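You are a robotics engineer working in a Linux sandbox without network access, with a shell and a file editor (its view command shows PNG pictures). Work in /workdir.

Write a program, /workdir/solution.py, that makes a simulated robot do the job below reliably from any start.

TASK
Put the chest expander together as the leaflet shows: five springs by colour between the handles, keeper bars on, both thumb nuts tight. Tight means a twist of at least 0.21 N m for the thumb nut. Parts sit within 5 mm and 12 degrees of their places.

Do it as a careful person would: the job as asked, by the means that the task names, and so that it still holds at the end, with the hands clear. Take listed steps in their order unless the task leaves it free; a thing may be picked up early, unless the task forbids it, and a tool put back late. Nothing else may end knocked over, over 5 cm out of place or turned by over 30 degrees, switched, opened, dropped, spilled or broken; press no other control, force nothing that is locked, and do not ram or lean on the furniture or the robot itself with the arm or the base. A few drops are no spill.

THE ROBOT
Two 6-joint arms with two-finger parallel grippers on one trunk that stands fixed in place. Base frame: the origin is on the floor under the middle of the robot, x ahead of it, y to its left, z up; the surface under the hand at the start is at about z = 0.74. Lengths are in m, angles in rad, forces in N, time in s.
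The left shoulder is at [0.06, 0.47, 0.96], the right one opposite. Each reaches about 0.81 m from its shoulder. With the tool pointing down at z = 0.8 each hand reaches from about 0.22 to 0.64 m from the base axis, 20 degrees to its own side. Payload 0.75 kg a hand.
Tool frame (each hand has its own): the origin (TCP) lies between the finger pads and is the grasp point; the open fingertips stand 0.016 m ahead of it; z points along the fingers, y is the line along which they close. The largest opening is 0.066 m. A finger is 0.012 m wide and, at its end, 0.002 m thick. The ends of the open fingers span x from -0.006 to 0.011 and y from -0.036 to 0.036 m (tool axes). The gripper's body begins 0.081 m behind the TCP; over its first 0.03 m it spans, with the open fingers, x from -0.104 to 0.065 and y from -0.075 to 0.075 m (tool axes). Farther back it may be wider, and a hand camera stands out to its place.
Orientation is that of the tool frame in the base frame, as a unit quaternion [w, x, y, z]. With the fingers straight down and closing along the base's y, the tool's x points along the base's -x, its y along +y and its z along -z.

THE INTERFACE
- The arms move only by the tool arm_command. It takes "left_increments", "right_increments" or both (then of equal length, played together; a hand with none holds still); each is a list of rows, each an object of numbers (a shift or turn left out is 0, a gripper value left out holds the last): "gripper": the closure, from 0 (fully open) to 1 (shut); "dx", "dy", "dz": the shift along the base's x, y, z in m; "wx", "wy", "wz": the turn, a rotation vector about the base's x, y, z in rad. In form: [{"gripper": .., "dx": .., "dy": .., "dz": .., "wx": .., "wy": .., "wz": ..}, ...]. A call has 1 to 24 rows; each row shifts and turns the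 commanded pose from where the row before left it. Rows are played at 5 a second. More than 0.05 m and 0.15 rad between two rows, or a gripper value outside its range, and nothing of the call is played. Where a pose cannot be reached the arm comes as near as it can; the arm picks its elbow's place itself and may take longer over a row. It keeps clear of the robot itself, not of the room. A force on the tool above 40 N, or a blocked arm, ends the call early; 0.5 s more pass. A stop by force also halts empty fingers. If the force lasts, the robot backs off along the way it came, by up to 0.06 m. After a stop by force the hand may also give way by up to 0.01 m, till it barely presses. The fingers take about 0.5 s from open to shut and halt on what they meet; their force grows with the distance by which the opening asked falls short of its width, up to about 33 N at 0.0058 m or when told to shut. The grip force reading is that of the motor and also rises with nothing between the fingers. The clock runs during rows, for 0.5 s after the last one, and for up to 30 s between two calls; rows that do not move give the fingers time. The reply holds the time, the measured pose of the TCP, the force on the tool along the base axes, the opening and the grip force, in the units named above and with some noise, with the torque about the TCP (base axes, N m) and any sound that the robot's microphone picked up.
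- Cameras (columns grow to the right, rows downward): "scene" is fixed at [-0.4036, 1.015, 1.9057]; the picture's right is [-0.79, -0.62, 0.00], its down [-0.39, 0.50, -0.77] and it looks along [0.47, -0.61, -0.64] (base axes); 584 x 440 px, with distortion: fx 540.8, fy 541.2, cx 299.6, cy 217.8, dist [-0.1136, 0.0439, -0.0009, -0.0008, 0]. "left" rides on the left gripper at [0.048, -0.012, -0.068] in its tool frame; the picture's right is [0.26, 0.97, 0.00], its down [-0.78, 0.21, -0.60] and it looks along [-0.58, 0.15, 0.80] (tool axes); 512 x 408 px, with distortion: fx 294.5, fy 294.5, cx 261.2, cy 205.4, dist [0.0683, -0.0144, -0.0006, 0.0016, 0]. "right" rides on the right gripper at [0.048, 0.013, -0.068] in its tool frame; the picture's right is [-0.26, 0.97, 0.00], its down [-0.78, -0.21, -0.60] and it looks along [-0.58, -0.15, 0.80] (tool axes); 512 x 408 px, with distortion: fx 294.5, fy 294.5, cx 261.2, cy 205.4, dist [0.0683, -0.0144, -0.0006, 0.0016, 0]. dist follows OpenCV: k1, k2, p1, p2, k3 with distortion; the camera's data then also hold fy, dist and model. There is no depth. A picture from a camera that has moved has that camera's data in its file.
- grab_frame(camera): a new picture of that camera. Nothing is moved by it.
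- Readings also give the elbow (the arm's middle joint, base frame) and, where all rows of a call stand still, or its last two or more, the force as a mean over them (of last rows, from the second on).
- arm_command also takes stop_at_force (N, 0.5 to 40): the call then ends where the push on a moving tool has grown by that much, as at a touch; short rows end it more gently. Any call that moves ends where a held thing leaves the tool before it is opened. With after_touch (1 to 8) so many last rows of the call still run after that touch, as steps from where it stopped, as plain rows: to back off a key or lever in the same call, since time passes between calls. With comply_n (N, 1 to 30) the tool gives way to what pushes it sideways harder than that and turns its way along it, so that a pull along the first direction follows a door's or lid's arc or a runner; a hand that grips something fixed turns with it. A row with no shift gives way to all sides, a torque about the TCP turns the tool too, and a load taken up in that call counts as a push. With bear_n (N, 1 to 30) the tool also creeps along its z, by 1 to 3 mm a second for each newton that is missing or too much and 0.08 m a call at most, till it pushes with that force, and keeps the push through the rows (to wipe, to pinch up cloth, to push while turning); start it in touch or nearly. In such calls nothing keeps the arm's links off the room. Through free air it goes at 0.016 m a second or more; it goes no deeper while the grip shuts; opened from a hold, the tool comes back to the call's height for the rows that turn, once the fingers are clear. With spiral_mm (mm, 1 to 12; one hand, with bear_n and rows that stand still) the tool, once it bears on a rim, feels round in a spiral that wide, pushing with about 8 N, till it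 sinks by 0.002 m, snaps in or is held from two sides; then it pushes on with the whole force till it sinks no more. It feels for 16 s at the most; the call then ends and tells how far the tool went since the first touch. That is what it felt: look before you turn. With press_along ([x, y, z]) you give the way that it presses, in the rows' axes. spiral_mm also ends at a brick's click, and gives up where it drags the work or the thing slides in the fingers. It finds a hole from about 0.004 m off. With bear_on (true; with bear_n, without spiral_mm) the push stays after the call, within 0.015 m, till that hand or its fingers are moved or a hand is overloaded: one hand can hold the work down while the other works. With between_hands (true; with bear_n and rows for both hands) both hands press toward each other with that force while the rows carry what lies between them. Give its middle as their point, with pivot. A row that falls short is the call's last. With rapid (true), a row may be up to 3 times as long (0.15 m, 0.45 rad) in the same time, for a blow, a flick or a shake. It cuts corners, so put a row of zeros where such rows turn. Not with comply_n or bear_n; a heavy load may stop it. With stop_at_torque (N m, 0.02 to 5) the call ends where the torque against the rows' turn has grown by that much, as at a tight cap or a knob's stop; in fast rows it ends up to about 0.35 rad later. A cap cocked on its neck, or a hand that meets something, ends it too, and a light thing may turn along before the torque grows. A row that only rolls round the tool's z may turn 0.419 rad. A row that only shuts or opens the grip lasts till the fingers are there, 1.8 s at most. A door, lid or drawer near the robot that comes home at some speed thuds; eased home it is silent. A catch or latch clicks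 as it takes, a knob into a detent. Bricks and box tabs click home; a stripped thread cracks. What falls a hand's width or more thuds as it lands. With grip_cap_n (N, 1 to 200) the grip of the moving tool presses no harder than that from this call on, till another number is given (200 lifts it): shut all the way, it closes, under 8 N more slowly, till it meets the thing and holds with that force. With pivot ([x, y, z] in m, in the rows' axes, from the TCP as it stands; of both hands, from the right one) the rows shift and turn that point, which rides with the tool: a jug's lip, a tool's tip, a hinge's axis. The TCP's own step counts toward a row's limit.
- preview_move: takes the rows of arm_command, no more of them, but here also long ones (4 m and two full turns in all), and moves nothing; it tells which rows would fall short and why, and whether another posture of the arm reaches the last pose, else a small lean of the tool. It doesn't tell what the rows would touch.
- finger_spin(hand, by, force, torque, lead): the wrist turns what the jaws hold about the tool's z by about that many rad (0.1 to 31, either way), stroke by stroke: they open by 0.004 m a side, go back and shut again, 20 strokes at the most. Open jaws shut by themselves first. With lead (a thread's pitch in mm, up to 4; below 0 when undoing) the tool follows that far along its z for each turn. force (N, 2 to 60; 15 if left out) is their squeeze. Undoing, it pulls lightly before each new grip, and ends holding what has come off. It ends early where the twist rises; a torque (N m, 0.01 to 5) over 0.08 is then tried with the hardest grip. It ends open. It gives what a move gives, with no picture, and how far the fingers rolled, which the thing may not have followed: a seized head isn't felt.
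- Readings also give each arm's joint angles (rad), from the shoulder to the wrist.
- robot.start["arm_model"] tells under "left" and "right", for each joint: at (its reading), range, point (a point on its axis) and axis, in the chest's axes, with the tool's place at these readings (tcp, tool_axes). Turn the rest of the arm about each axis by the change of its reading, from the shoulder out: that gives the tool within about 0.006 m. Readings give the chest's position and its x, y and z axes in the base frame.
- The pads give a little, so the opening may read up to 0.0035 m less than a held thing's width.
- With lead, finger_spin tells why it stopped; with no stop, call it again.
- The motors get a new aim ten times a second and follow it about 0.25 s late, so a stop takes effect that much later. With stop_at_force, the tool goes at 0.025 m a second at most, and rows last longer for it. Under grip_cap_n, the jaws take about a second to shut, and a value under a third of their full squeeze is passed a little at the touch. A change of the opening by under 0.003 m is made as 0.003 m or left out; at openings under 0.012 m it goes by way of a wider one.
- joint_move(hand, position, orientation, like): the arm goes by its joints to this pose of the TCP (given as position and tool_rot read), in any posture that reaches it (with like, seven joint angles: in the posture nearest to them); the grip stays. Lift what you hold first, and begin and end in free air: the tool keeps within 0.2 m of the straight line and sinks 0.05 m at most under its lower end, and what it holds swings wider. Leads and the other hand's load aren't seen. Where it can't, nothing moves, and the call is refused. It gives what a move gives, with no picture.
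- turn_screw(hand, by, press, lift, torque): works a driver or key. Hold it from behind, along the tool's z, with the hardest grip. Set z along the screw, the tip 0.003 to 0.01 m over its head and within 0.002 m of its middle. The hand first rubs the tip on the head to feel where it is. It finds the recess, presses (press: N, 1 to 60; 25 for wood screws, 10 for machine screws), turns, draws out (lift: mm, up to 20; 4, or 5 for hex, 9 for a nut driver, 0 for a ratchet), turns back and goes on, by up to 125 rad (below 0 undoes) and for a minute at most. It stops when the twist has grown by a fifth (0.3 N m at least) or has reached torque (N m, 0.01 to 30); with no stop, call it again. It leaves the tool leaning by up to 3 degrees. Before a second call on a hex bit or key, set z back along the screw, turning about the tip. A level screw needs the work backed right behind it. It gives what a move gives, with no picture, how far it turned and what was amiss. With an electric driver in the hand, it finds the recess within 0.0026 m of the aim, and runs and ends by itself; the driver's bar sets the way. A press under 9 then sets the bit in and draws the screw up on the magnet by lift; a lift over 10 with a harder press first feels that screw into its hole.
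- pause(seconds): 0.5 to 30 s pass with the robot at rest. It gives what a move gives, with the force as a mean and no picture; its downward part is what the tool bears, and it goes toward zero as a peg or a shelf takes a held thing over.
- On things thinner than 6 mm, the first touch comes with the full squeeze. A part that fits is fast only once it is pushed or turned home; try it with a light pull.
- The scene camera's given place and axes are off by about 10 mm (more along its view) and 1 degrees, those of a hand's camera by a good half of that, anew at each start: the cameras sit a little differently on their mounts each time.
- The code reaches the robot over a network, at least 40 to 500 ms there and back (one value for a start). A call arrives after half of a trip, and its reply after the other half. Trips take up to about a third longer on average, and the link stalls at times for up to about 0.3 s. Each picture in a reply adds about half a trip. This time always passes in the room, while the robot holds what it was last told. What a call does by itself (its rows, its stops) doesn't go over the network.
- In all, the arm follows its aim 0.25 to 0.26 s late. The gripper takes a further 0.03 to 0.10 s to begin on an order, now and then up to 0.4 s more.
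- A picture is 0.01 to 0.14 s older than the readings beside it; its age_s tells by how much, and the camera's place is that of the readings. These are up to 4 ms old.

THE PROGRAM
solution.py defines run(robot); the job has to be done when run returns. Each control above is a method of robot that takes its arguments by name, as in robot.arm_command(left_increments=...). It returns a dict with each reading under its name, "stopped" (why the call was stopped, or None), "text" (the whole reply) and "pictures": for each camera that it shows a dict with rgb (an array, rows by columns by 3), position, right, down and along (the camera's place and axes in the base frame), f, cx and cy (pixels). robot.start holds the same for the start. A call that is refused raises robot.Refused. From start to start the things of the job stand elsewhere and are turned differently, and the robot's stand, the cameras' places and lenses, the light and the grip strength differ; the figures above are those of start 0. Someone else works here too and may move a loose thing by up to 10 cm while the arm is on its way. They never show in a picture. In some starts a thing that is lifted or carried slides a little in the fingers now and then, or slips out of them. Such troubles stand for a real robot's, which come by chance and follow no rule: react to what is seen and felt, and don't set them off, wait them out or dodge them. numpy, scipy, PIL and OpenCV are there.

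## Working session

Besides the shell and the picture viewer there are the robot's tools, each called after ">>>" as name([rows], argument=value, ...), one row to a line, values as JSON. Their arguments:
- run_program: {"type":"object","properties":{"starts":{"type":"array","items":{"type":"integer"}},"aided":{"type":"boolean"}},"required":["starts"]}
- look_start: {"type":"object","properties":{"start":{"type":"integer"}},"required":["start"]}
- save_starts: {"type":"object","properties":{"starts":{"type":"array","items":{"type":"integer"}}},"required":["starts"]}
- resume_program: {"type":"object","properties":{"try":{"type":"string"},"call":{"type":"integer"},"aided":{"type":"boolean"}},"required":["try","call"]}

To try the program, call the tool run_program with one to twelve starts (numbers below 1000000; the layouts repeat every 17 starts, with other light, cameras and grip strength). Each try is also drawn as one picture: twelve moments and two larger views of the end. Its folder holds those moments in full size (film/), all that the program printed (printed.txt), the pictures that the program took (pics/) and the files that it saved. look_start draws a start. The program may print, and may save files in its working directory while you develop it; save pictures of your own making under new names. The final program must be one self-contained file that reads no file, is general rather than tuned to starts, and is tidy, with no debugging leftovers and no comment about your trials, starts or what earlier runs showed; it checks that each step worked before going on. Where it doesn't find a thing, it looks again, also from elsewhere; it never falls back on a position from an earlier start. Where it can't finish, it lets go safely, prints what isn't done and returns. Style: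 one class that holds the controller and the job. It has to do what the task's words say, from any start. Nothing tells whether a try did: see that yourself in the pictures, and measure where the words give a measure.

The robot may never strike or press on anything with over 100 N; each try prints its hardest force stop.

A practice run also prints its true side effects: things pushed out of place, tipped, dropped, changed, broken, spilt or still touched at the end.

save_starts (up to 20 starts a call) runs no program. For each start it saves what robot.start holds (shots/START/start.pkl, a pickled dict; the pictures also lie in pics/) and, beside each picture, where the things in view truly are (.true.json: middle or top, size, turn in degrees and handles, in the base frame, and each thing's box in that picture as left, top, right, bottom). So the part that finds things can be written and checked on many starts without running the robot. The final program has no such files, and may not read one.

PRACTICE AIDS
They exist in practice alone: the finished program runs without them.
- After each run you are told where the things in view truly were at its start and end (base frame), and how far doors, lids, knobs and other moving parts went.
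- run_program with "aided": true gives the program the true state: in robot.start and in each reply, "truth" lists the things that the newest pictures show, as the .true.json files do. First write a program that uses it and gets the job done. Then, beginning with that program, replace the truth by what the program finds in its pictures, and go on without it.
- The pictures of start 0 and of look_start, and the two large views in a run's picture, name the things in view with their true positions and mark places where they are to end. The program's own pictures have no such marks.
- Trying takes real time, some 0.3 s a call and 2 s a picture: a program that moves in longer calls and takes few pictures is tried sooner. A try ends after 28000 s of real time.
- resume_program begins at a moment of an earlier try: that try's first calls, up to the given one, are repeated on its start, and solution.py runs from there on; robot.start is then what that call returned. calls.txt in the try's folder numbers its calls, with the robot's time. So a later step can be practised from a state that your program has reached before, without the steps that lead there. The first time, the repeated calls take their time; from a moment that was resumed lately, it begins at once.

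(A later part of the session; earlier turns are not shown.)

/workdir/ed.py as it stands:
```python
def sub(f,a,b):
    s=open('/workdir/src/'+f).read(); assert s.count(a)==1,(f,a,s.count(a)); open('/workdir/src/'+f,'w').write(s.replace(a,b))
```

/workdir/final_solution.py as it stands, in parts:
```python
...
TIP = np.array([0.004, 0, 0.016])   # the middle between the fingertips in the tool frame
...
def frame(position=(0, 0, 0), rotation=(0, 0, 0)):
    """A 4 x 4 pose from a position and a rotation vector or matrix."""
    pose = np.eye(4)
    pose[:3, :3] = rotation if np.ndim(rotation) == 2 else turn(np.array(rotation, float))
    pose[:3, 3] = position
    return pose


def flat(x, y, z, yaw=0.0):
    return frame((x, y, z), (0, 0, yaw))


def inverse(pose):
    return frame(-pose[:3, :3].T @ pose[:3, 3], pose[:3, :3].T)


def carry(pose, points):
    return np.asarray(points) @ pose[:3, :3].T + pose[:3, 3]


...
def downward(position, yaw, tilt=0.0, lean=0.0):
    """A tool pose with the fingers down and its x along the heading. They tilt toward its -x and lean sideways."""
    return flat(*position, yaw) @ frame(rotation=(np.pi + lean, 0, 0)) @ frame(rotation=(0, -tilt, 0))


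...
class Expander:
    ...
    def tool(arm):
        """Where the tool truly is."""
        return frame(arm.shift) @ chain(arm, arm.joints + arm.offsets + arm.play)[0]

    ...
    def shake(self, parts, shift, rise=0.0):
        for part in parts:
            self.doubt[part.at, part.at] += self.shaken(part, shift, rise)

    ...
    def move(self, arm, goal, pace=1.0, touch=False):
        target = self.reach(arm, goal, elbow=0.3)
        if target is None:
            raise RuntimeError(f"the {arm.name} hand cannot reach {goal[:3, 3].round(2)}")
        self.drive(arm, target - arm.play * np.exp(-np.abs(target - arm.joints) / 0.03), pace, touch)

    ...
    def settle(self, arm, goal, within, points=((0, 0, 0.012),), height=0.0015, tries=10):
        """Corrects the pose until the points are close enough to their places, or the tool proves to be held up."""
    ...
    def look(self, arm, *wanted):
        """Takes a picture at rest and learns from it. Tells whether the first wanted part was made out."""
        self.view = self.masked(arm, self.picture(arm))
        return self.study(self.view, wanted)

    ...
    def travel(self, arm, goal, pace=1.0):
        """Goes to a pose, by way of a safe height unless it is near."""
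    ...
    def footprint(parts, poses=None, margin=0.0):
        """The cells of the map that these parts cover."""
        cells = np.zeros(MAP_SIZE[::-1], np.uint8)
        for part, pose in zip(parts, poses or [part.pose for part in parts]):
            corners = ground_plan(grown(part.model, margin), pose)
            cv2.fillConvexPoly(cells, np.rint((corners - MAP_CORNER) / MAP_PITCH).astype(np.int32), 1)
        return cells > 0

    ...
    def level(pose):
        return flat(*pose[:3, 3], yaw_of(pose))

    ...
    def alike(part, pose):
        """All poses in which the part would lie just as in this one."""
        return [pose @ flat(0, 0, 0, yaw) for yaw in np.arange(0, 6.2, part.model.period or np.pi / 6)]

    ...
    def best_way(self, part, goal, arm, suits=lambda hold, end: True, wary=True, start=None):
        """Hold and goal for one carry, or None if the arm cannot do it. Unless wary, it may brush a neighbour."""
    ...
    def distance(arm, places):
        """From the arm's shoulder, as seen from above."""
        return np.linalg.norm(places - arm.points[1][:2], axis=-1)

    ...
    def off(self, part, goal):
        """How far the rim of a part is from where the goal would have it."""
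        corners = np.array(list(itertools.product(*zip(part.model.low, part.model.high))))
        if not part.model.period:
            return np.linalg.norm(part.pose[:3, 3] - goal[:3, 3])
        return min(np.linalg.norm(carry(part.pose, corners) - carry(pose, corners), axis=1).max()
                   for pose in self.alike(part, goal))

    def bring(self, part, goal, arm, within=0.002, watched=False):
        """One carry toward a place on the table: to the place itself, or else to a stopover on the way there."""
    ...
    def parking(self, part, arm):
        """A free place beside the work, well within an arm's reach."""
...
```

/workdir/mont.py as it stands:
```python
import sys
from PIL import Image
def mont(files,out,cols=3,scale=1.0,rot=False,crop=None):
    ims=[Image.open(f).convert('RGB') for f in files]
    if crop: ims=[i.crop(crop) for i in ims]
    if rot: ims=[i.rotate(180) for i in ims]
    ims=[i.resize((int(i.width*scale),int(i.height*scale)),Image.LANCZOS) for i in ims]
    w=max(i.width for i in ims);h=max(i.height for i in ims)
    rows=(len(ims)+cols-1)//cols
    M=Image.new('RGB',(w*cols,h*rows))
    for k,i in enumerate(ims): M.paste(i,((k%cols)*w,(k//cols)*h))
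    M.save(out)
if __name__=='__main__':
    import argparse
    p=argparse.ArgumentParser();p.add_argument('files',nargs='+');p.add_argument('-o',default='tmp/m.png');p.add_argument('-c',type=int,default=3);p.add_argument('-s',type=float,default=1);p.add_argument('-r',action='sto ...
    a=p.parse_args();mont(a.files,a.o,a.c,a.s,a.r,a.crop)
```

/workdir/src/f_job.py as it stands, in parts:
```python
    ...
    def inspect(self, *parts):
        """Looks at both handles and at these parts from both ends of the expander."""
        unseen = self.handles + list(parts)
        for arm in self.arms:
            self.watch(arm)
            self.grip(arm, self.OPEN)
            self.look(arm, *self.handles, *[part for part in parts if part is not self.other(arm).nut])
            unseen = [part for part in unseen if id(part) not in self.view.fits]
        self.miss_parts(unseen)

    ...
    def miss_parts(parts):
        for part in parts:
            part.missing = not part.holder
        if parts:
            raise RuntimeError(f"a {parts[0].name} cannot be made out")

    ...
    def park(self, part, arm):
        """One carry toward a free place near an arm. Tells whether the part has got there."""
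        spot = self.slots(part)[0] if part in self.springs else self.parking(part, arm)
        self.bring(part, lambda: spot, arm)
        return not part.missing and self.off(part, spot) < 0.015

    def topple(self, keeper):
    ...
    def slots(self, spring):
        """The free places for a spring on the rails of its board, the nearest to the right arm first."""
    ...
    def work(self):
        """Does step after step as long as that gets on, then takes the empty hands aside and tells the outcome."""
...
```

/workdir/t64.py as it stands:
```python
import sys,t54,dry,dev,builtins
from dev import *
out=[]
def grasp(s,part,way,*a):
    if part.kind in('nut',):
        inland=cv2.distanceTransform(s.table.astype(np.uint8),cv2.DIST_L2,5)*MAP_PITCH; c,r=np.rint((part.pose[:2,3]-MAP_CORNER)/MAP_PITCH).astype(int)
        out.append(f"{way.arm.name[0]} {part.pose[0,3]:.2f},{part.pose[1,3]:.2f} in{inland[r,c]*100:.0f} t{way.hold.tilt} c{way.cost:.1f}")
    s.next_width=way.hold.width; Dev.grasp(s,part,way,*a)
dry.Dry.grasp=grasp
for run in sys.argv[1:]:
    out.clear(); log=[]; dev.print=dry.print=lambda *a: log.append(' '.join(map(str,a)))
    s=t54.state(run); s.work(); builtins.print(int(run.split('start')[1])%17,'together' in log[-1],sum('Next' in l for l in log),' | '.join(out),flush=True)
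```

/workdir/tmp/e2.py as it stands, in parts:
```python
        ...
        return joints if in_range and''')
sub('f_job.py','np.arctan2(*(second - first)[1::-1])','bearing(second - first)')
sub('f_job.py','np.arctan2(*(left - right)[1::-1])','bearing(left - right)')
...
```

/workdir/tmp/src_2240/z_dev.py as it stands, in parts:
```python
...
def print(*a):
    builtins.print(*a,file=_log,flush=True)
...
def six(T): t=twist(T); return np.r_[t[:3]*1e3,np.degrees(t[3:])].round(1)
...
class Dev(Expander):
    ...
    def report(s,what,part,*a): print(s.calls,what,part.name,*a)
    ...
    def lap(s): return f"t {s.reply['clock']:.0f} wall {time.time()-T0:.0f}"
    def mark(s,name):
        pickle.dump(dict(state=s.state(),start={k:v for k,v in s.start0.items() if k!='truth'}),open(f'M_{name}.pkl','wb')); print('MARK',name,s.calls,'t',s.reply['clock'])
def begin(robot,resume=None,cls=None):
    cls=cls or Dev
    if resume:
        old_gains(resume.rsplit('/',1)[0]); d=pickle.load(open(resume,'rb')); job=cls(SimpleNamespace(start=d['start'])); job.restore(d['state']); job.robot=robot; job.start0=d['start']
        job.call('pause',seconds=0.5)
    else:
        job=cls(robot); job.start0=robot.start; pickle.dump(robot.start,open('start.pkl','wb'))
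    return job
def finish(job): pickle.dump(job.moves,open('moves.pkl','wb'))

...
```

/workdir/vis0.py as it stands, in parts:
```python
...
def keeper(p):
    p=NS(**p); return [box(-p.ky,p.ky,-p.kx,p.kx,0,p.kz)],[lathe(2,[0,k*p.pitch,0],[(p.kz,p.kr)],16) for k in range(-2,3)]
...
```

```bash
cd /workdir; cat src/z_dev.py src/x4.py; for r in runs/028_start232 runs/034_start245 runs/028_start229; do echo $r $(( ${r##*start} % 17 )); done; ls runs | awk -F'start' '{ if ($2%17==11 || $2%17==13) print $0, $2%17 }'
```

```text
import pickle, time, traceback, builtins
_log=open('log.txt','w') if __name__!='dev' else None
def print(*a):
    builtins.print(*a,file=_log,flush=True)
T0=time.time()
np.set_printoptions(suppress=True, linewidth=220)
def overlay(job,view,scale=1):
    im=cv2.resize(np.clip(view.image,0,255).astype(np.uint8),None,fx=scale,fy=scale,interpolation=cv2.INTER_CUBIC)
    job.stage(view)
    for p in job.parts:
        if p.pose is None: continue
        T=inverse(job.camera(view.arm))@job.place(p); ch=outline(p.model,inverse(T)[:3,3]); P=carry(T,p.model.points[ch]); P=P[job.in_sight(view,P,view.things)]
        for u in project(view,P): im[min(int((u[1]+.5)*scale),im.shape[0]-1),min(int((u[0]+.5)*scale),im.shape[1]-1)]=(0,255,0) if id(p) in view.fits else (255,0,255)
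    return im
def mm(x): return (np.asarray(x)*1e3).round(1)
def six(T): t=twist(T); return np.r_[t[:3]*1e3,np.degrees(t[3:])].round(1)
OLD_GAINS={}
def undistort(arm,picture): return cv2.remap(picture["rgb"].astype(np.float32), *arm.grid, cv2.INTER_CUBIC, None, cv2.BORDER_REPLICATE)
class Dev(Expander):
    calls=0; looks=0; moves=None; keep=True
    def __init__(s,robot):
        super().__init__(robot); s._models=[p.model for p in s.parts]+[s.barred]+s.attitudes[1:]+[s.bars[1]]
    def state(s):
        d={k:v for k,v in s.__dict__.items() if k not in('robot','view','moves','reply','_models','keep','undone','start0','limit','attitudes','bars')}
        import io
        f=io.BytesIO(); p=pickle.Pickler(f); big={id(q):('model',i) for i,q in enumerate(s._models)}; big.update({id(a.grid):('grid',i) for i,a in enumerate(s.arms)})
        p.persistent_id=lambda o: big.get(id(o)); p.dump(d); return f.getvalue()
    def restore(s,b):
        import io
        u=pickle.Unpickler(io.BytesIO(b)); u.persistent_load=lambda k: s._models[k[1]] if k[0]=='model' else s.arms[k[1]].grid
        s.__dict__.update(u.load())
        for a in s.arms:
            if not hasattr(a,'gains'): a.gains=OLD_GAINS.get(a.name)
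    def call(s,control,**a):
        s.calls+=1; r=super().call(control,**a)
        if s.moves is None: s.moves=[]
        s.moves.append(dict(call=s.calls,control=control,stopped=r['stopped'],**{a.name:dict(q=a.joints,aim=a.aim,bias=a.bias,F=r[a.name+'_contact_force'],M=r[a.name+'_moment'],part=bool(a.part)) for a in s.arms}))
        if r['stopped']: print('  STOP',s.calls,r['stopped'][:200])
        if 'sound' in r['text'].lower() or 'heard' in r['text'].lower(): print('  SOUND',s.calls,[l for l in r['text'].split('\n') if 'sound' in l.lower() or 'heard' in l.lower()])
        return r
    def drive(s,arm,target,*a,**k):
        q0=arm.joints; ok=super().drive(arm,target,*a,**k)
        if s.moves is None: s.moves=[]
        s.moves.append(dict(h=arm.name,q0=q0,q=arm.joints,aim=arm.aim,target=target,a=a,bias=arm.bias,band=arm.band,k=k,F=s.reply[arm.name+'_contact_force']))
        return ok
    def picture(s,arm):
        s.call("pause", seconds=0.5); picture=s.robot.grab_frame(camera=arm.name)["pictures"][arm.name]
        s.calls+=1; s.looks+=1
        if s.keep: pickle.dump(dict(state=s.state(),arm=arm.name,picture=picture),open(f'L{s.calls:04d}.pkl','wb'))
        return undistort(arm,picture)
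    def study(s,v,wanted=()):
        ok=super().study(v,wanted)
        print(f'   L{s.calls}',v.arm.name[0],'ok' if ok else 'FAIL',' '.join(f"{'*' if p in wanted else ''}{p.name[:2]}"+(f"{v.fits[id(p)].support*100:.0f}/{getattr(v.fits[id(p)],'level','n')}/{getattr(v.fits[id(p)],'surprise',0):.0f}" if id(p) in v.fits else '--') for p in s.parts if id(p) in v.fits or p in wanted))
        cv2.imwrite(f'L{s.calls:04d}.jpg',overlay(s,v)[...,::-1],[1,92]); return ok
    def report(s,what,part,*a): print(s.calls,what,part.name,*a)
    limit=9000
    def attempt(s,action):
        def wrapped():
            try: action()
            except RuntimeError: raise
            except Exception: print('BUG',traceback.format_exc()); raise
        return super().attempt(wrapped)
    def next_step(s,failures):
        if time.time()-T0>s.limit: raise KeyboardInterrupt('dev limit')
        s.mark(str(s.calls)); finish(s); print('STEP',s.lap()); super().next_step(failures)
    def plan(s):
        super().plan(); print('site',six(s.site)); cv2.imwrite('map.png',draw_map(s)[...,::-1])
    def tq(s,arm): return round(-float(chain(arm,arm.joints)[0][:3,2]@s.reply[arm.name+'_moment']),3)
    def lap(s): return f"t {s.reply['clock']:.0f} wall {time.time()-T0:.0f}"
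    def mark(s,name):
        pickle.dump(dict(state=s.state(),start={k:v for k,v in s.start0.items() if k!='truth'}),open(f'M_{name}.pkl','wb')); print('MARK',name,s.calls,'t',s.reply['clock'])
def begin(robot,resume=None,cls=None):
    cls=cls or Dev
    if resume:
        old_gains(resume.rsplit('/',1)[0]); d=pickle.load(open(resume,'rb')); job=cls(SimpleNamespace(start=d['start'])); job.restore(d['state']); job.robot=robot; job.start0=d['start']
        job.call('pause',seconds=0.5)
    else:
        job=cls(robot); job.start0=robot.start; pickle.dump(robot.start,open('start.pkl','wb'))
    return job
def finish(job): pickle.dump(job.moves,open('moves.pkl','wb'))

def draw_map(s,extra=()):
    im=np.zeros(s.table.shape+(3,),np.uint8); im[s.table]=(120,120,120); im[s.footprint(s.boards)]=(200,180,130); im[s.footprint([p for p in s.parts if p not in s.boards and not p.holder])]=(255,60,60)
    for e in extra: im[e]=(60,200,255)
    for a in s.arms: cv2.circle(im,tuple(np.rint((a.points[1][:2]-MAP_CORNER)/MAP_PITCH).astype(int)),int(0.595/MAP_PITCH),(0,255,0),1)
    return im.transpose(1,0,2)[::-1,::-1]
def old_gains(run):
    import glob
    OLD_GAINS.clear()
    for f in sorted(glob.glob(run+'/L*.pkl'))[:14]:
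        d=pickle.load(open(f,'rb'))
        if d['arm'] not in OLD_GAINS: OLD_GAINS[d['arm']]=white_balance(d['picture']['rgb'].astype(np.float32))
def load(run,n,cls=None):
    old_gains(run)
    d=pickle.load(open(f'{run}/L{n:04d}.pkl','rb')); s=(cls or Dev)(SimpleNamespace(start=pickle.load(open(run+'/start.pkl','rb')))); s.restore(d['state']); s.keep=False
    arm=s.left if d['arm']=='left' else s.right
    im=undistort(arm,d['picture'])
    if arm.gains is None: arm.gains=white_balance(im)
    return s,s.masked(arm,im)
def run(robot):
    s=begin(robot); s.keep=True
    try: s.work()
    except BaseException: traceback.print_exc()
    s.mark('end'); finish(s); builtins.print('UNDONE',[u[0] for u in s.undone],s.lap())
runs/028_start232 11
runs/034_start245 7
runs/028_start229 8
007_start11 11
008_start11 11
022_start11 11
024_start13 13
024_start28 11
027_start215 11
027_start217 13
028_start232 11
034_start251 13
039_start266 11
039_start268 13
```

```bash
cd /workdir; P=runs/039_start266/pics; python3 mont.py $P/195_left.png $P/198_left.png $P/219_left.png $P/223_left.png $P/227_left.png $P/230_left.png $P/235_left.png $P/238_left.png $P/256_left.png $P/259_left.png $P/269_left.png $P/272_left.png -c 4 -s 0.8; sed -n 140,196p runs/039_start266/calls.txt | tr '\n' ';'; cat runs/039_start266/printed.txt | head -20
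```

```text
140 270.8 s arm_command;141 272.6 s arm_command;142 274.4 s arm_command;143 280.2 s arm_command;144 282.5 s arm_command;145 284.1 s arm_command;146 285.5 s pause;147 286.0 s grab_frame;148 287.9 s arm_command;149 289.3 s pause;150 289.8 s grab_frame;151 291.3 s arm_command;152 292.8 s arm_command;153 294.5 s arm_command;154 295.8 s arm_command;155 297.1 s arm_command;156 298.6 s pause;157 299.1 s grab_frame;158 305.5 s arm_command;159 307.0 s pause;160 307.4 s grab_frame;161 309.2 s arm_command;162 310.7 s pause;163 311.1 s grab_frame;164 312.9 s arm_command;165 314.0 s arm_command;166 315.2 s arm_command;167 316.4 s arm_command;168 317.5 s arm_command;169 318.7 s arm_command;170 319.8 s arm_command;171 320.9 s arm_command;172 322.2 s arm_command;173 323.7 s arm_command;174 325.8 s arm_command;175 327.2 s arm_command;176 333.1 s arm_command;177 334.3 s joint_move;178 338.5 s arm_command;179 339.7 s joint_move;180 345.6 s arm_command;181 347.0 s pause;182 347.5 s grab_frame;183 353.9 s arm_command;184 355.7 s arm_command;185 357.1 s pause;186 357.6 s grab_frame;187 362.7 s arm_command;188 364.1 s pause;189 364.6 s grab_frame;190 367.8 s arm_command;191 369.2 s pause;192 369.6 s grab_frame;193 376.9 s arm_command;194 378.7 s arm_command;195 380.1 s pause;196 380.5 s grab_frame;Next: the first handle
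Next: the second handle
Next: the second handle
Next: fetching the left keeper bar
Trouble: the fingers missed it
Next: fetching the left keeper bar
Trouble: the left hand cannot reach [0.71 0.4  0.79]
Next: fetching the left keeper bar
Trouble: the fingers missed it
Next: fetching the left keeper bar
Trouble: the left hand cannot reach [0.72 0.39 0.77]
Next: fetching the left keeper bar
Trouble: the fingers missed it
Trouble: a keeper bar is not to be seen
Trouble: a keeper bar is not to be seen
Trouble: a keeper bar is not to be seen
Trouble: a keeper bar is not to be seen
Trouble: a keeper bar is not to be seen
Not done: fetching the left keeper bar, fetching the right keeper bar, fetching the right thumb nut, spring 3 (red spring), spring 2 (blue spring), spring 4 (blue spring), spring 1 (yellow spring), spring 5 (yellow spring), the left keeper bar, the right keeper bar, putting on the left thumb nut, running down the left thumb nut, tightening the left thumb nut, putting on the right thumb nut, running down the right thumb nut, tightening the right thumb nut
```

View /workdir/tmp/m.png

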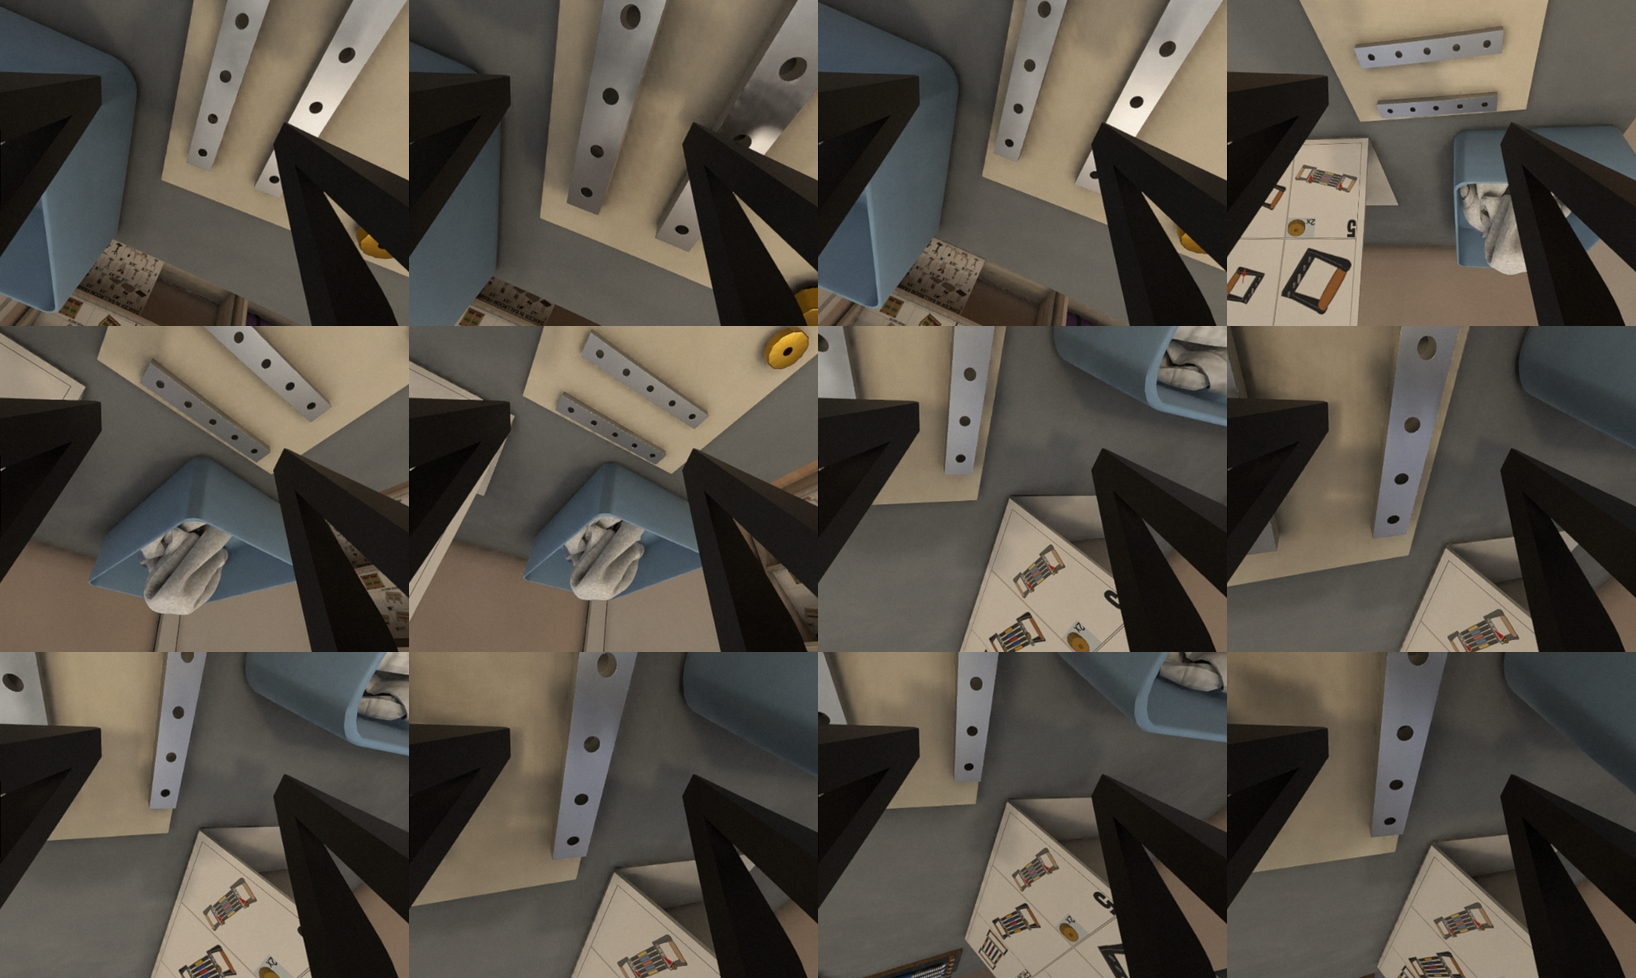

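```bash
cd /workdir; for r in runs/027_start215 runs/027_start217 runs/028_start232 runs/034_start251 runs/034_start244 runs/038_start261 runs/028_start227; do echo == $r $(( ${r##*start} % 17 )); grep -A12 "Next: fetching the left keeper" $r/log.txt | grep "gripped\|held\|Trouble\|STOP" | head -5; done
python3 - <<'E'
import numpy as np
for lean in (0.15,0.28,0.36):
    mid=3+2*lean; low_open=mid-16*np.sin(lean)-1.7*np.sin(lean); lift=max(-low_open,0)
    z1=mid+lift-10*np.sin(lean)
    print(f"lean {lean}: inner tip when open {low_open:.1f} mm over the board; overlap of the outer tip at closure {9-20*np.tan(lean)-z1:.1f} mm")
E
sed -i 's/def grasp(s,part,way,\*a):/def grasp(s,part,way,*a):/' t64.py; sed -e "s/('nut',)/('bar',)/" -e 's/t{way.hold.tilt}/t{way.hold.tilt} l{way.hold.lean}/' t64.py > t65.py; python3 build.py z_dev.py x4.py; (OMP_NUM_THREADS=1 timeout 570 python3 t65.py $(cat tmp/A) > tmp/a.txt &  OMP_NUM_THREADS=1 timeout 570 python3 t65.py $(cat tmp/B) > tmp/b.txt; wait); cat tmp/a.txt tmp/b.txt
```

```text
== runs/027_start215 11
145 gripped keeper bar 19.4 [-0.5  1.8 -1.8 -0.4  0.5  0. ]
152 held keeper bar 19.1 [ -0.8  -4.2   4.6 -15.6  -1.6   2.7]
== runs/027_start217 13
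158 gripped keeper bar 19.8 [-0.3  0.9 -1.5 -1.   0.6  0.2]
165 held keeper bar 19.2 [  0.8  -3.9   4.1 -15.8  -1.8  -0.4]
== runs/028_start232 11
193 gripped keeper bar 19.4 [ 0.3 -0.4 -2.  -0.   0.2  0.3]
200 held keeper bar 19.4 [-0.5  3.8  1.5 14.9  0.1 -0.2]
== runs/034_start251 13
467 gripped keeper bar 19.6 [-0.6  1.5 -1.2  0.  -0.2  0.1]
474 held keeper bar 19.6 [  0.6  -4.    2.2 -16.    0.1  -0. ]
== runs/034_start244 6
180 gripped keeper bar 19.8 [ 1.5 -0.7 -0.4  0.2 -1.4  0. ]
187 held keeper bar 19.8 [ -1.5  -3.9   4.  -15.7  -0.    0.3]
== runs/038_start261 6
177 gripped keeper bar 19.8 [ 0.2  1.3 -1.7 -0.2  0.1  0. ]
184 held keeper bar 19.0 [ -0.5  -4.2   3.  -15.8  -0.4  -0.1]
== runs/028_start227 6
175 gripped keeper bar 19.5 [-0.5  1.7 -2.9 -0.1 -0.3 -0.1]
182 held keeper bar 19.4 [  0.4  -3.5   3.9 -16.    0.4  -0. ]
lean 0.15: inner tip when open 0.7 mm over the board; overlap of the outer tip at closure 4.2 mm
lean 0.28: inner tip when open -1.3 mm over the board; overlap of the outer tip at closure 1.1 mm
lean 0.36: inner tip when open -2.5 mm over the board; overlap of the outer tip at closure -1.2 mm
0 True 21 l 0.55,0.28 in13 t0 l0 c0.1 | r 0.37,0.00 in8 t0 l0 c0.1 | l 0.60,0.27 in9 t0 l0 c0.2 | r 0.47,-0.58 in10 t0 l0 c0.0
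1 True 20 l 0.59,0.43 in14 t0 l0 c0.1 | r 0.41,0.05 in8 t0.32 l0 c0.4 | l 0.64,0.43 in9 t0 l0 c0.3 | r 0.47,-0.42 in11 t0 l0 c0.0
2 True 21 l 0.66,0.39 in7 t0 l-0.15 c0.8 | l 0.60,0.39 in12 t0 l0 c0.0 | r 0.36,0.03 in4 t0.17 l0 c0.2 | l 0.47,0.54 in10 t0 l0 c0.0 | r 0.48,-0.48 in9 t0 l0 c0.0
3 True 21 l 0.49,0.27 in14 t0 l0 c0.0 | r 0.34,0.00 in11 t0 l0 c0.0 | l 0.54,0.27 in9 t0 l0 c0.0 | r 0.46,-0.60 in9 t0 l0 c0.0
4 True 22 l 0.55,0.43 in13 t0 l0 c0.1 | r 0.37,0.03 in8 t0 l0 c0.3 | l 0.60,0.43 in8 t0 l0 c0.1 | r 0.47,-0.42 in11 t0 l0 c0.0
5 True 20 l 0.50,0.33 in14 t0 l0 c0.0 | r 0.34,0.00 in11 t0 l0 c0.0 | l 0.55,0.32 in9 t0 l0 c0.1 | r 0.47,-0.53 in10 t0 l0 c0.0
6 True 21 l 0.69,0.38 in8 t0 l-0.28 c1.4 | l 0.64,0.38 in13 t0 l0 c0.3 | r 0.40,0.03 in2 t0.32 l0 c0.3 | l 0.60,0.52 in12 t0 l0 c0.0 | r 0.48,-0.47 in11 t0 l0 c0.0
7 True 20 l 0.49,0.43 in14 t0 l0 c0.1 | r 0.34,0.02 in10 t0 l0 c0.0 | l 0.55,0.42 in10 t0 l0 c0.1 | r 0.48,-0.43 in10 t0 l0 c0.0
8 True 20 l 0.60,0.42 in14 t0 l0 c0.1 | r 0.40,0.05 in6 t0.32 l0 c0.4 | l 0.65,0.42 in9 t0 l0 c0.3 | r 0.48,-0.46 in8 t0 l0 c0.0
9 True 20 l 0.53,0.28 in15 t0 l0 c0.1 | r 0.36,0.00 in8 t0 l0 c0.0 | l 0.58,0.28 in10 t0 l0 c0.1 | r 0.47,-0.56 in11 t0 l0 c0.0
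10 True 19 l 0.57,0.45 in14 t0 l0 c0.1 | r 0.39,0.09 in6 t0.32 l0 c0.6 | l 0.63,0.45 in9 t0 l0 c0.1 | r 0.47,-0.43 in10 t0 l0 c0.1
11 True 21 l 0.71,0.39 in7 t0 l0.28 c1.5 | l 0.65,0.39 in12 t0.32 l0 c0.6 | r 0.41,0.02 in3 t0.32 l0 c0.3 | l 0.56,0.53 in10 t0 l0 c0.0 | r 0.48,-0.48 in11 t0 l0 c0.1
12 True 21 l 0.51,0.27 in13 t0 l0 c0.0 | r 0.34,-0.01 in10 t0 l0 c0.0 | l 0.56,0.27 in8 t0 l0 c0.0 | r 0.46,-0.60 in8 t0 l0 c0.0
13 True 21 l 0.70,0.38 in9 t0 l-0.28 c1.4 | l 0.64,0.38 in14 t0.17 l0 c0.5 | r 0.41,0.01 in3 t0.17 l0 c0.3 | l 0.58,0.52 in12 t0 l0 c0.0 | r 0.48,-0.48 in10 t0 l0 c0.0
14 True 20 l 0.54,0.43 in14 t0 l0 c0.1 | r 0.36,0.03 in8 t0 l0 c0.3 | l 0.60,0.44 in8 t0 l0 c0.0 | r 0.47,-0.44 in9 t0 l0 c0.0
15 True 19 l 0.55,0.43 in13 t0 l0 c0.1 | r 0.36,0.03 in8 t0.17 l0 c0.3 | l 0.61,0.42 in9 t0 l0 c0.1 | r 0.48,-0.47 in7 t0 l0 c0.0
16 True 21 l 0.65,0.44 in7 t0 l-0.15 c0.7 | l 0.60,0.44 in12 t0 l0 c0.1 | r 0.39,0.08 in6 t0.32 l0 c0.5 | l 0.46,0.60 in9 t0 l0 c0.0 | r 0.47,-0.42 in11 t0 l0 c0.1
```

```bash
cd /workdir; grep -n "park\b\|park(" src/*.py; python3 - <<'E'
import sys; sys.path.insert(0,'/workdir')
from ed import sub
sub('f_job.py','''        """One carry toward a free place near an arm. Tells whether the part has got there."""
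        spot = self.slots(part)[0] if part in self.springs else self.parking(part, arm)
        self.bring(part, lambda: spot, arm)
        return not part.missing and self.off(part, spot) < 0.015
''','''        """One carry toward a free place near an arm. A keeper bar that lies far out is drawn in first."""
        nearest = min(self.arms, key=lambda hand: self.distance(hand, part.pose[:2, 3]))
        stroke = self.stroke(part, nearest) if part.model is self.bars[0] else 0
        if stroke > 0.012 and not self.best_way(part, part.pose, nearest, lambda hold, end: abs(hold.lean) < 0.2):
            self.rake(part, nearest, stroke)
            return
        spot = self.slots(part)[0] if part in self.springs else self.parking(part, arm)
        self.bring(part, lambda: spot, arm)

    def inward(self, keeper, arm):
        """The keeper bar's level pose with its x toward an arm."""
        return min(self.alike(keeper, self.level(keeper.pose)),
                   key=lambda pose: self.distance(arm, carry(pose, (0.01, 0, 0))[:2]))

    def stroke(self, keeper, arm):
        """How far a keeper bar can slide toward an arm till it is within easy reach or near another thing."""
        bar = self.inward(keeper, arm)
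        others = [part for part in self.parts if part is not keeper and self.place(part)[2, 3] > bar[2, 3] - 0.004]
        taken = self.footprint(others, margin=0.012)
        for stroke in np.arange(0, 0.1, 0.005):
            pose = bar @ flat(stroke + 0.005, 0, 0)
            if self.distance(arm, pose[:2, 3]) < 0.56 or (self.footprint([keeper], [pose]) & taken).any():
                break
        return stroke

    def rake(self, keeper, arm, stroke):
        """Draws a keeper bar toward an arm, with both open fingertips behind it."""
        def tips(x, z):
            return self.inward(keeper, arm) @ downward((x, 0, z), 0, tilt) @ frame(-TIP)

        tilt = 0.45 if self.distance(arm, keeper.pose[:2, 3]) < 0.65 else 0.65
        for place in ((0.04, 0.09), (-0.01, 0.03)):
            self.travel(arm, tips(*place))
            if not self.look(arm, keeper):
                self.miss_parts([keeper])
        self.settle(arm, tips(-0.026, 0.025), 0.002, height=0.003)
        self.move(arm, tips(-0.026, 0.009))
        self.settle(arm, tips(-0.026, 0.006), 0.002, height=0.001, tries=4)
        self.report("behind", keeper, stroke, six(inverse(tips(-0.026, 0.006)) @ self.tool(arm)), self.reply[arm.name + "_contact_force"])
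        self.move(arm, tips(stroke - 0.018, 0.006), pace=0.4)
        self.report("raked", keeper, six(inverse(tips(stroke - 0.018, 0.006)) @ self.tool(arm)), self.reply[arm.name + "_contact_force"])
        keeper.pose = frame(stroke * self.inward(keeper, arm)[:3, 0]) @ keeper.pose
        self.shake([keeper], 0.004)
        self.move(arm, tips(-0.018, 0.04), pace=0.5)
        self.move(arm, tips(0.03, 0.08))
        keeper.missing = not self.look(arm, keeper)
        self.report("lies", keeper, six(keeper.pose))
''')
sub('f_job.py','''        for arm in self.arms:
            for part in (arm.keeper, arm.nut):
''','''        for arm in (self.right, self.left):
            for part in (arm.keeper, arm.nut):
''')
E
python3 build.py z_dev.py x4.py; sed -e 's/^dry.Dry.grasp=grasp/dry.Dry.grasp=grasp\ndef rake(s,k,a,st): out.append(f"RAKE {st:.3f}"); Dev.rake(s,k,a,st)\ndry.Dry.rake=rake/' t65.py > t66.py; (OMP_NUM_THREADS=1 timeout 570 python3 t66.py $(cat tmp/A) > tmp/a.txt &  OMP_NUM_THREADS=1 timeout 570 python3 t66.py $(cat tmp/B) > tmp/b.txt; wait); cat tmp/a.txt tmp/b.txt
```

```text
src/f_job.py:107:    def park(self, part, arm):
src/f_job.py:463:                    yield f"fetching the {arm.name} {part.name}", part, partial(self.park, part, arm)
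src/f_job.py:467:                yield "fetching " + name, spring, partial(self.park, spring, self.right)
0 True 21 l 0.55,0.28 in13 t0 l0 c0.1 | r 0.37,0.00 in8 t0 l0 c0.1 | l 0.60,0.27 in9 t0 l0 c0.2 | r 0.47,-0.58 in10 t0 l0 c0.0
1 True 20 l 0.59,0.43 in14 t0 l0 c0.1 | r 0.41,0.05 in8 t0.32 l0 c0.4 | l 0.64,0.43 in9 t0 l0 c0.3 | r 0.47,-0.42 in11 t0 l0 c0.0
2 True 21 l 0.60,0.39 in12 t0 l0 c0.0 | r 0.36,0.03 in4 t0.17 l0 c0.2 | l 0.66,0.39 in7 t0 l-0.15 c0.8 | l 0.47,0.54 in10 t0 l0 c0.0 | r 0.48,-0.48 in9 t0 l0 c0.0
3 True 21 l 0.49,0.27 in14 t0 l0 c0.0 | r 0.34,0.00 in11 t0 l0 c0.0 | l 0.54,0.27 in9 t0 l0 c0.0 | r 0.46,-0.60 in9 t0 l0 c0.0
4 True 22 l 0.55,0.43 in13 t0 l0 c0.1 | r 0.37,0.03 in8 t0 l0 c0.3 | l 0.60,0.43 in8 t0 l0 c0.1 | r 0.47,-0.42 in11 t0 l0 c0.0
5 True 20 l 0.50,0.33 in14 t0 l0 c0.0 | r 0.34,0.00 in11 t0 l0 c0.0 | l 0.55,0.32 in9 t0 l0 c0.1 | r 0.47,-0.53 in10 t0 l0 c0.0
6 True 21 l 0.64,0.38 in13 t0 l0 c0.3 | r 0.40,0.03 in2 t0.32 l0 c0.3 | RAKE 0.080 | l 0.61,0.38 in15 t0 l0 c0.1 | r 0.48,-0.47 in11 t0 l0 c0.0
7 True 20 l 0.49,0.43 in14 t0 l0 c0.1 | r 0.34,0.02 in10 t0 l0 c0.0 | l 0.55,0.42 in10 t0 l0 c0.1 | r 0.48,-0.43 in10 t0 l0 c0.0
8 True 20 l 0.60,0.42 in14 t0 l0 c0.1 | r 0.40,0.05 in6 t0.32 l0 c0.4 | l 0.65,0.42 in9 t0 l0 c0.3 | r 0.48,-0.46 in8 t0 l0 c0.0
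9 True 20 l 0.53,0.28 in15 t0 l0 c0.1 | r 0.36,0.00 in8 t0 l0 c0.0 | l 0.58,0.28 in10 t0 l0 c0.1 | r 0.47,-0.56 in11 t0 l0 c0.0
10 True 19 l 0.57,0.45 in14 t0 l0 c0.1 | r 0.39,0.09 in6 t0.32 l0 c0.6 | l 0.63,0.45 in9 t0 l0 c0.1 | r 0.47,-0.43 in10 t0 l0 c0.1
11 False 17 l 0.65,0.39 in12 t0.32 l0 c0.6 | r 0.41,0.02 in3 t0.32 l0 c0.3 | RAKE 0.090 | RAKE 0.090 | RAKE 0.090 | RAKE 0.090 | RAKE 0.090 | RAKE 0.090 | RAKE 0.090 | RAKE 0.090 | RAKE 0.090 | RAKE 0.090
12 True 21 l 0.51,0.27 in13 t0 l0 c0.0 | r 0.34,-0.01 in10 t0 l0 c0.0 | l 0.56,0.27 in8 t0 l0 c0.0 | r 0.46,-0.60 in8 t0 l0 c0.0
13 True 21 l 0.64,0.38 in14 t0.17 l0 c0.5 | r 0.41,0.01 in3 t0.17 l0 c0.3 | RAKE 0.080 | l 0.62,0.38 in16 t0 l0 c0.1 | r 0.48,-0.48 in10 t0 l0 c0.0
14 True 20 l 0.54,0.43 in14 t0 l0 c0.1 | r 0.36,0.03 in8 t0 l0 c0.3 | l 0.60,0.44 in8 t0 l0 c0.0 | r 0.47,-0.44 in9 t0 l0 c0.0
15 True 19 l 0.55,0.43 in13 t0 l0 c0.1 | r 0.36,0.03 in8 t0.17 l0 c0.3 | l 0.61,0.42 in9 t0 l0 c0.1 | r 0.48,-0.47 in7 t0 l0 c0.0
16 True 21 l 0.60,0.44 in12 t0 l0 c0.1 | r 0.39,0.08 in6 t0.32 l0 c0.5 | l 0.65,0.44 in7 t0 l-0.15 c0.7 | l 0.46,0.60 in9 t0 l0 c0.0 | r 0.47,-0.42 in11 t0 l0 c0.1
```

```bash
cd /workdir; python3 - <<'E'
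import sys; sys.path.insert(0,'/workdir')
from ed import sub
sub('f_job.py','''        tilt = 0.45 if self.distance(arm, keeper.pose[:2, 3]) < 0.65 else 0.65
''','''        tilt = np.clip(5 * (self.distance(arm, keeper.pose[:2, 3]) - 0.535), 0.4, 0.75)
''')
E
cat > src/x13.py <<'E'
class Short(Dev):
    def put_spring(s,spring): raise KeyboardInterrupt('fetched')
def run(robot):
    s=begin(robot,cls=Short); s.keep=True
    try: s.work()
    except BaseException: traceback.print_exc(limit=1)
    s.mark('end'); finish(s); builtins.print(s.lap())
E
python3 build.py z_dev.py x13.py; OMP_NUM_THREADS=1 timeout 570 python3 t66.py runs/034_start244 runs/028_start232 runs/027_start217; for n in 278 283 285 295 300 302; do echo $n $((n%17)); done
```

```text
6 True 21 l 0.64,0.38 in13 t0 l0 c0.3 | r 0.40,0.03 in2 t0.32 l0 c0.3 | RAKE 0.080 | l 0.61,0.38 in15 t0 l0 c0.1 | r 0.48,-0.47 in11 t0 l0 c0.0
11 True 21 l 0.65,0.39 in12 t0.32 l0 c0.6 | r 0.41,0.02 in3 t0.32 l0 c0.3 | RAKE 0.090 | l 0.62,0.39 in16 t0 l0 c0.1 | r 0.48,-0.48 in11 t0 l0 c0.1
13 True 21 l 0.64,0.38 in14 t0.17 l0 c0.5 | r 0.41,0.01 in3 t0.17 l0 c0.3 | RAKE 0.080 | l 0.62,0.38 in16 t0 l0 c0.1 | r 0.48,-0.48 in10 t0 l0 c0.0
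278 6
283 11
285 13
295 6
300 11
302 13
```

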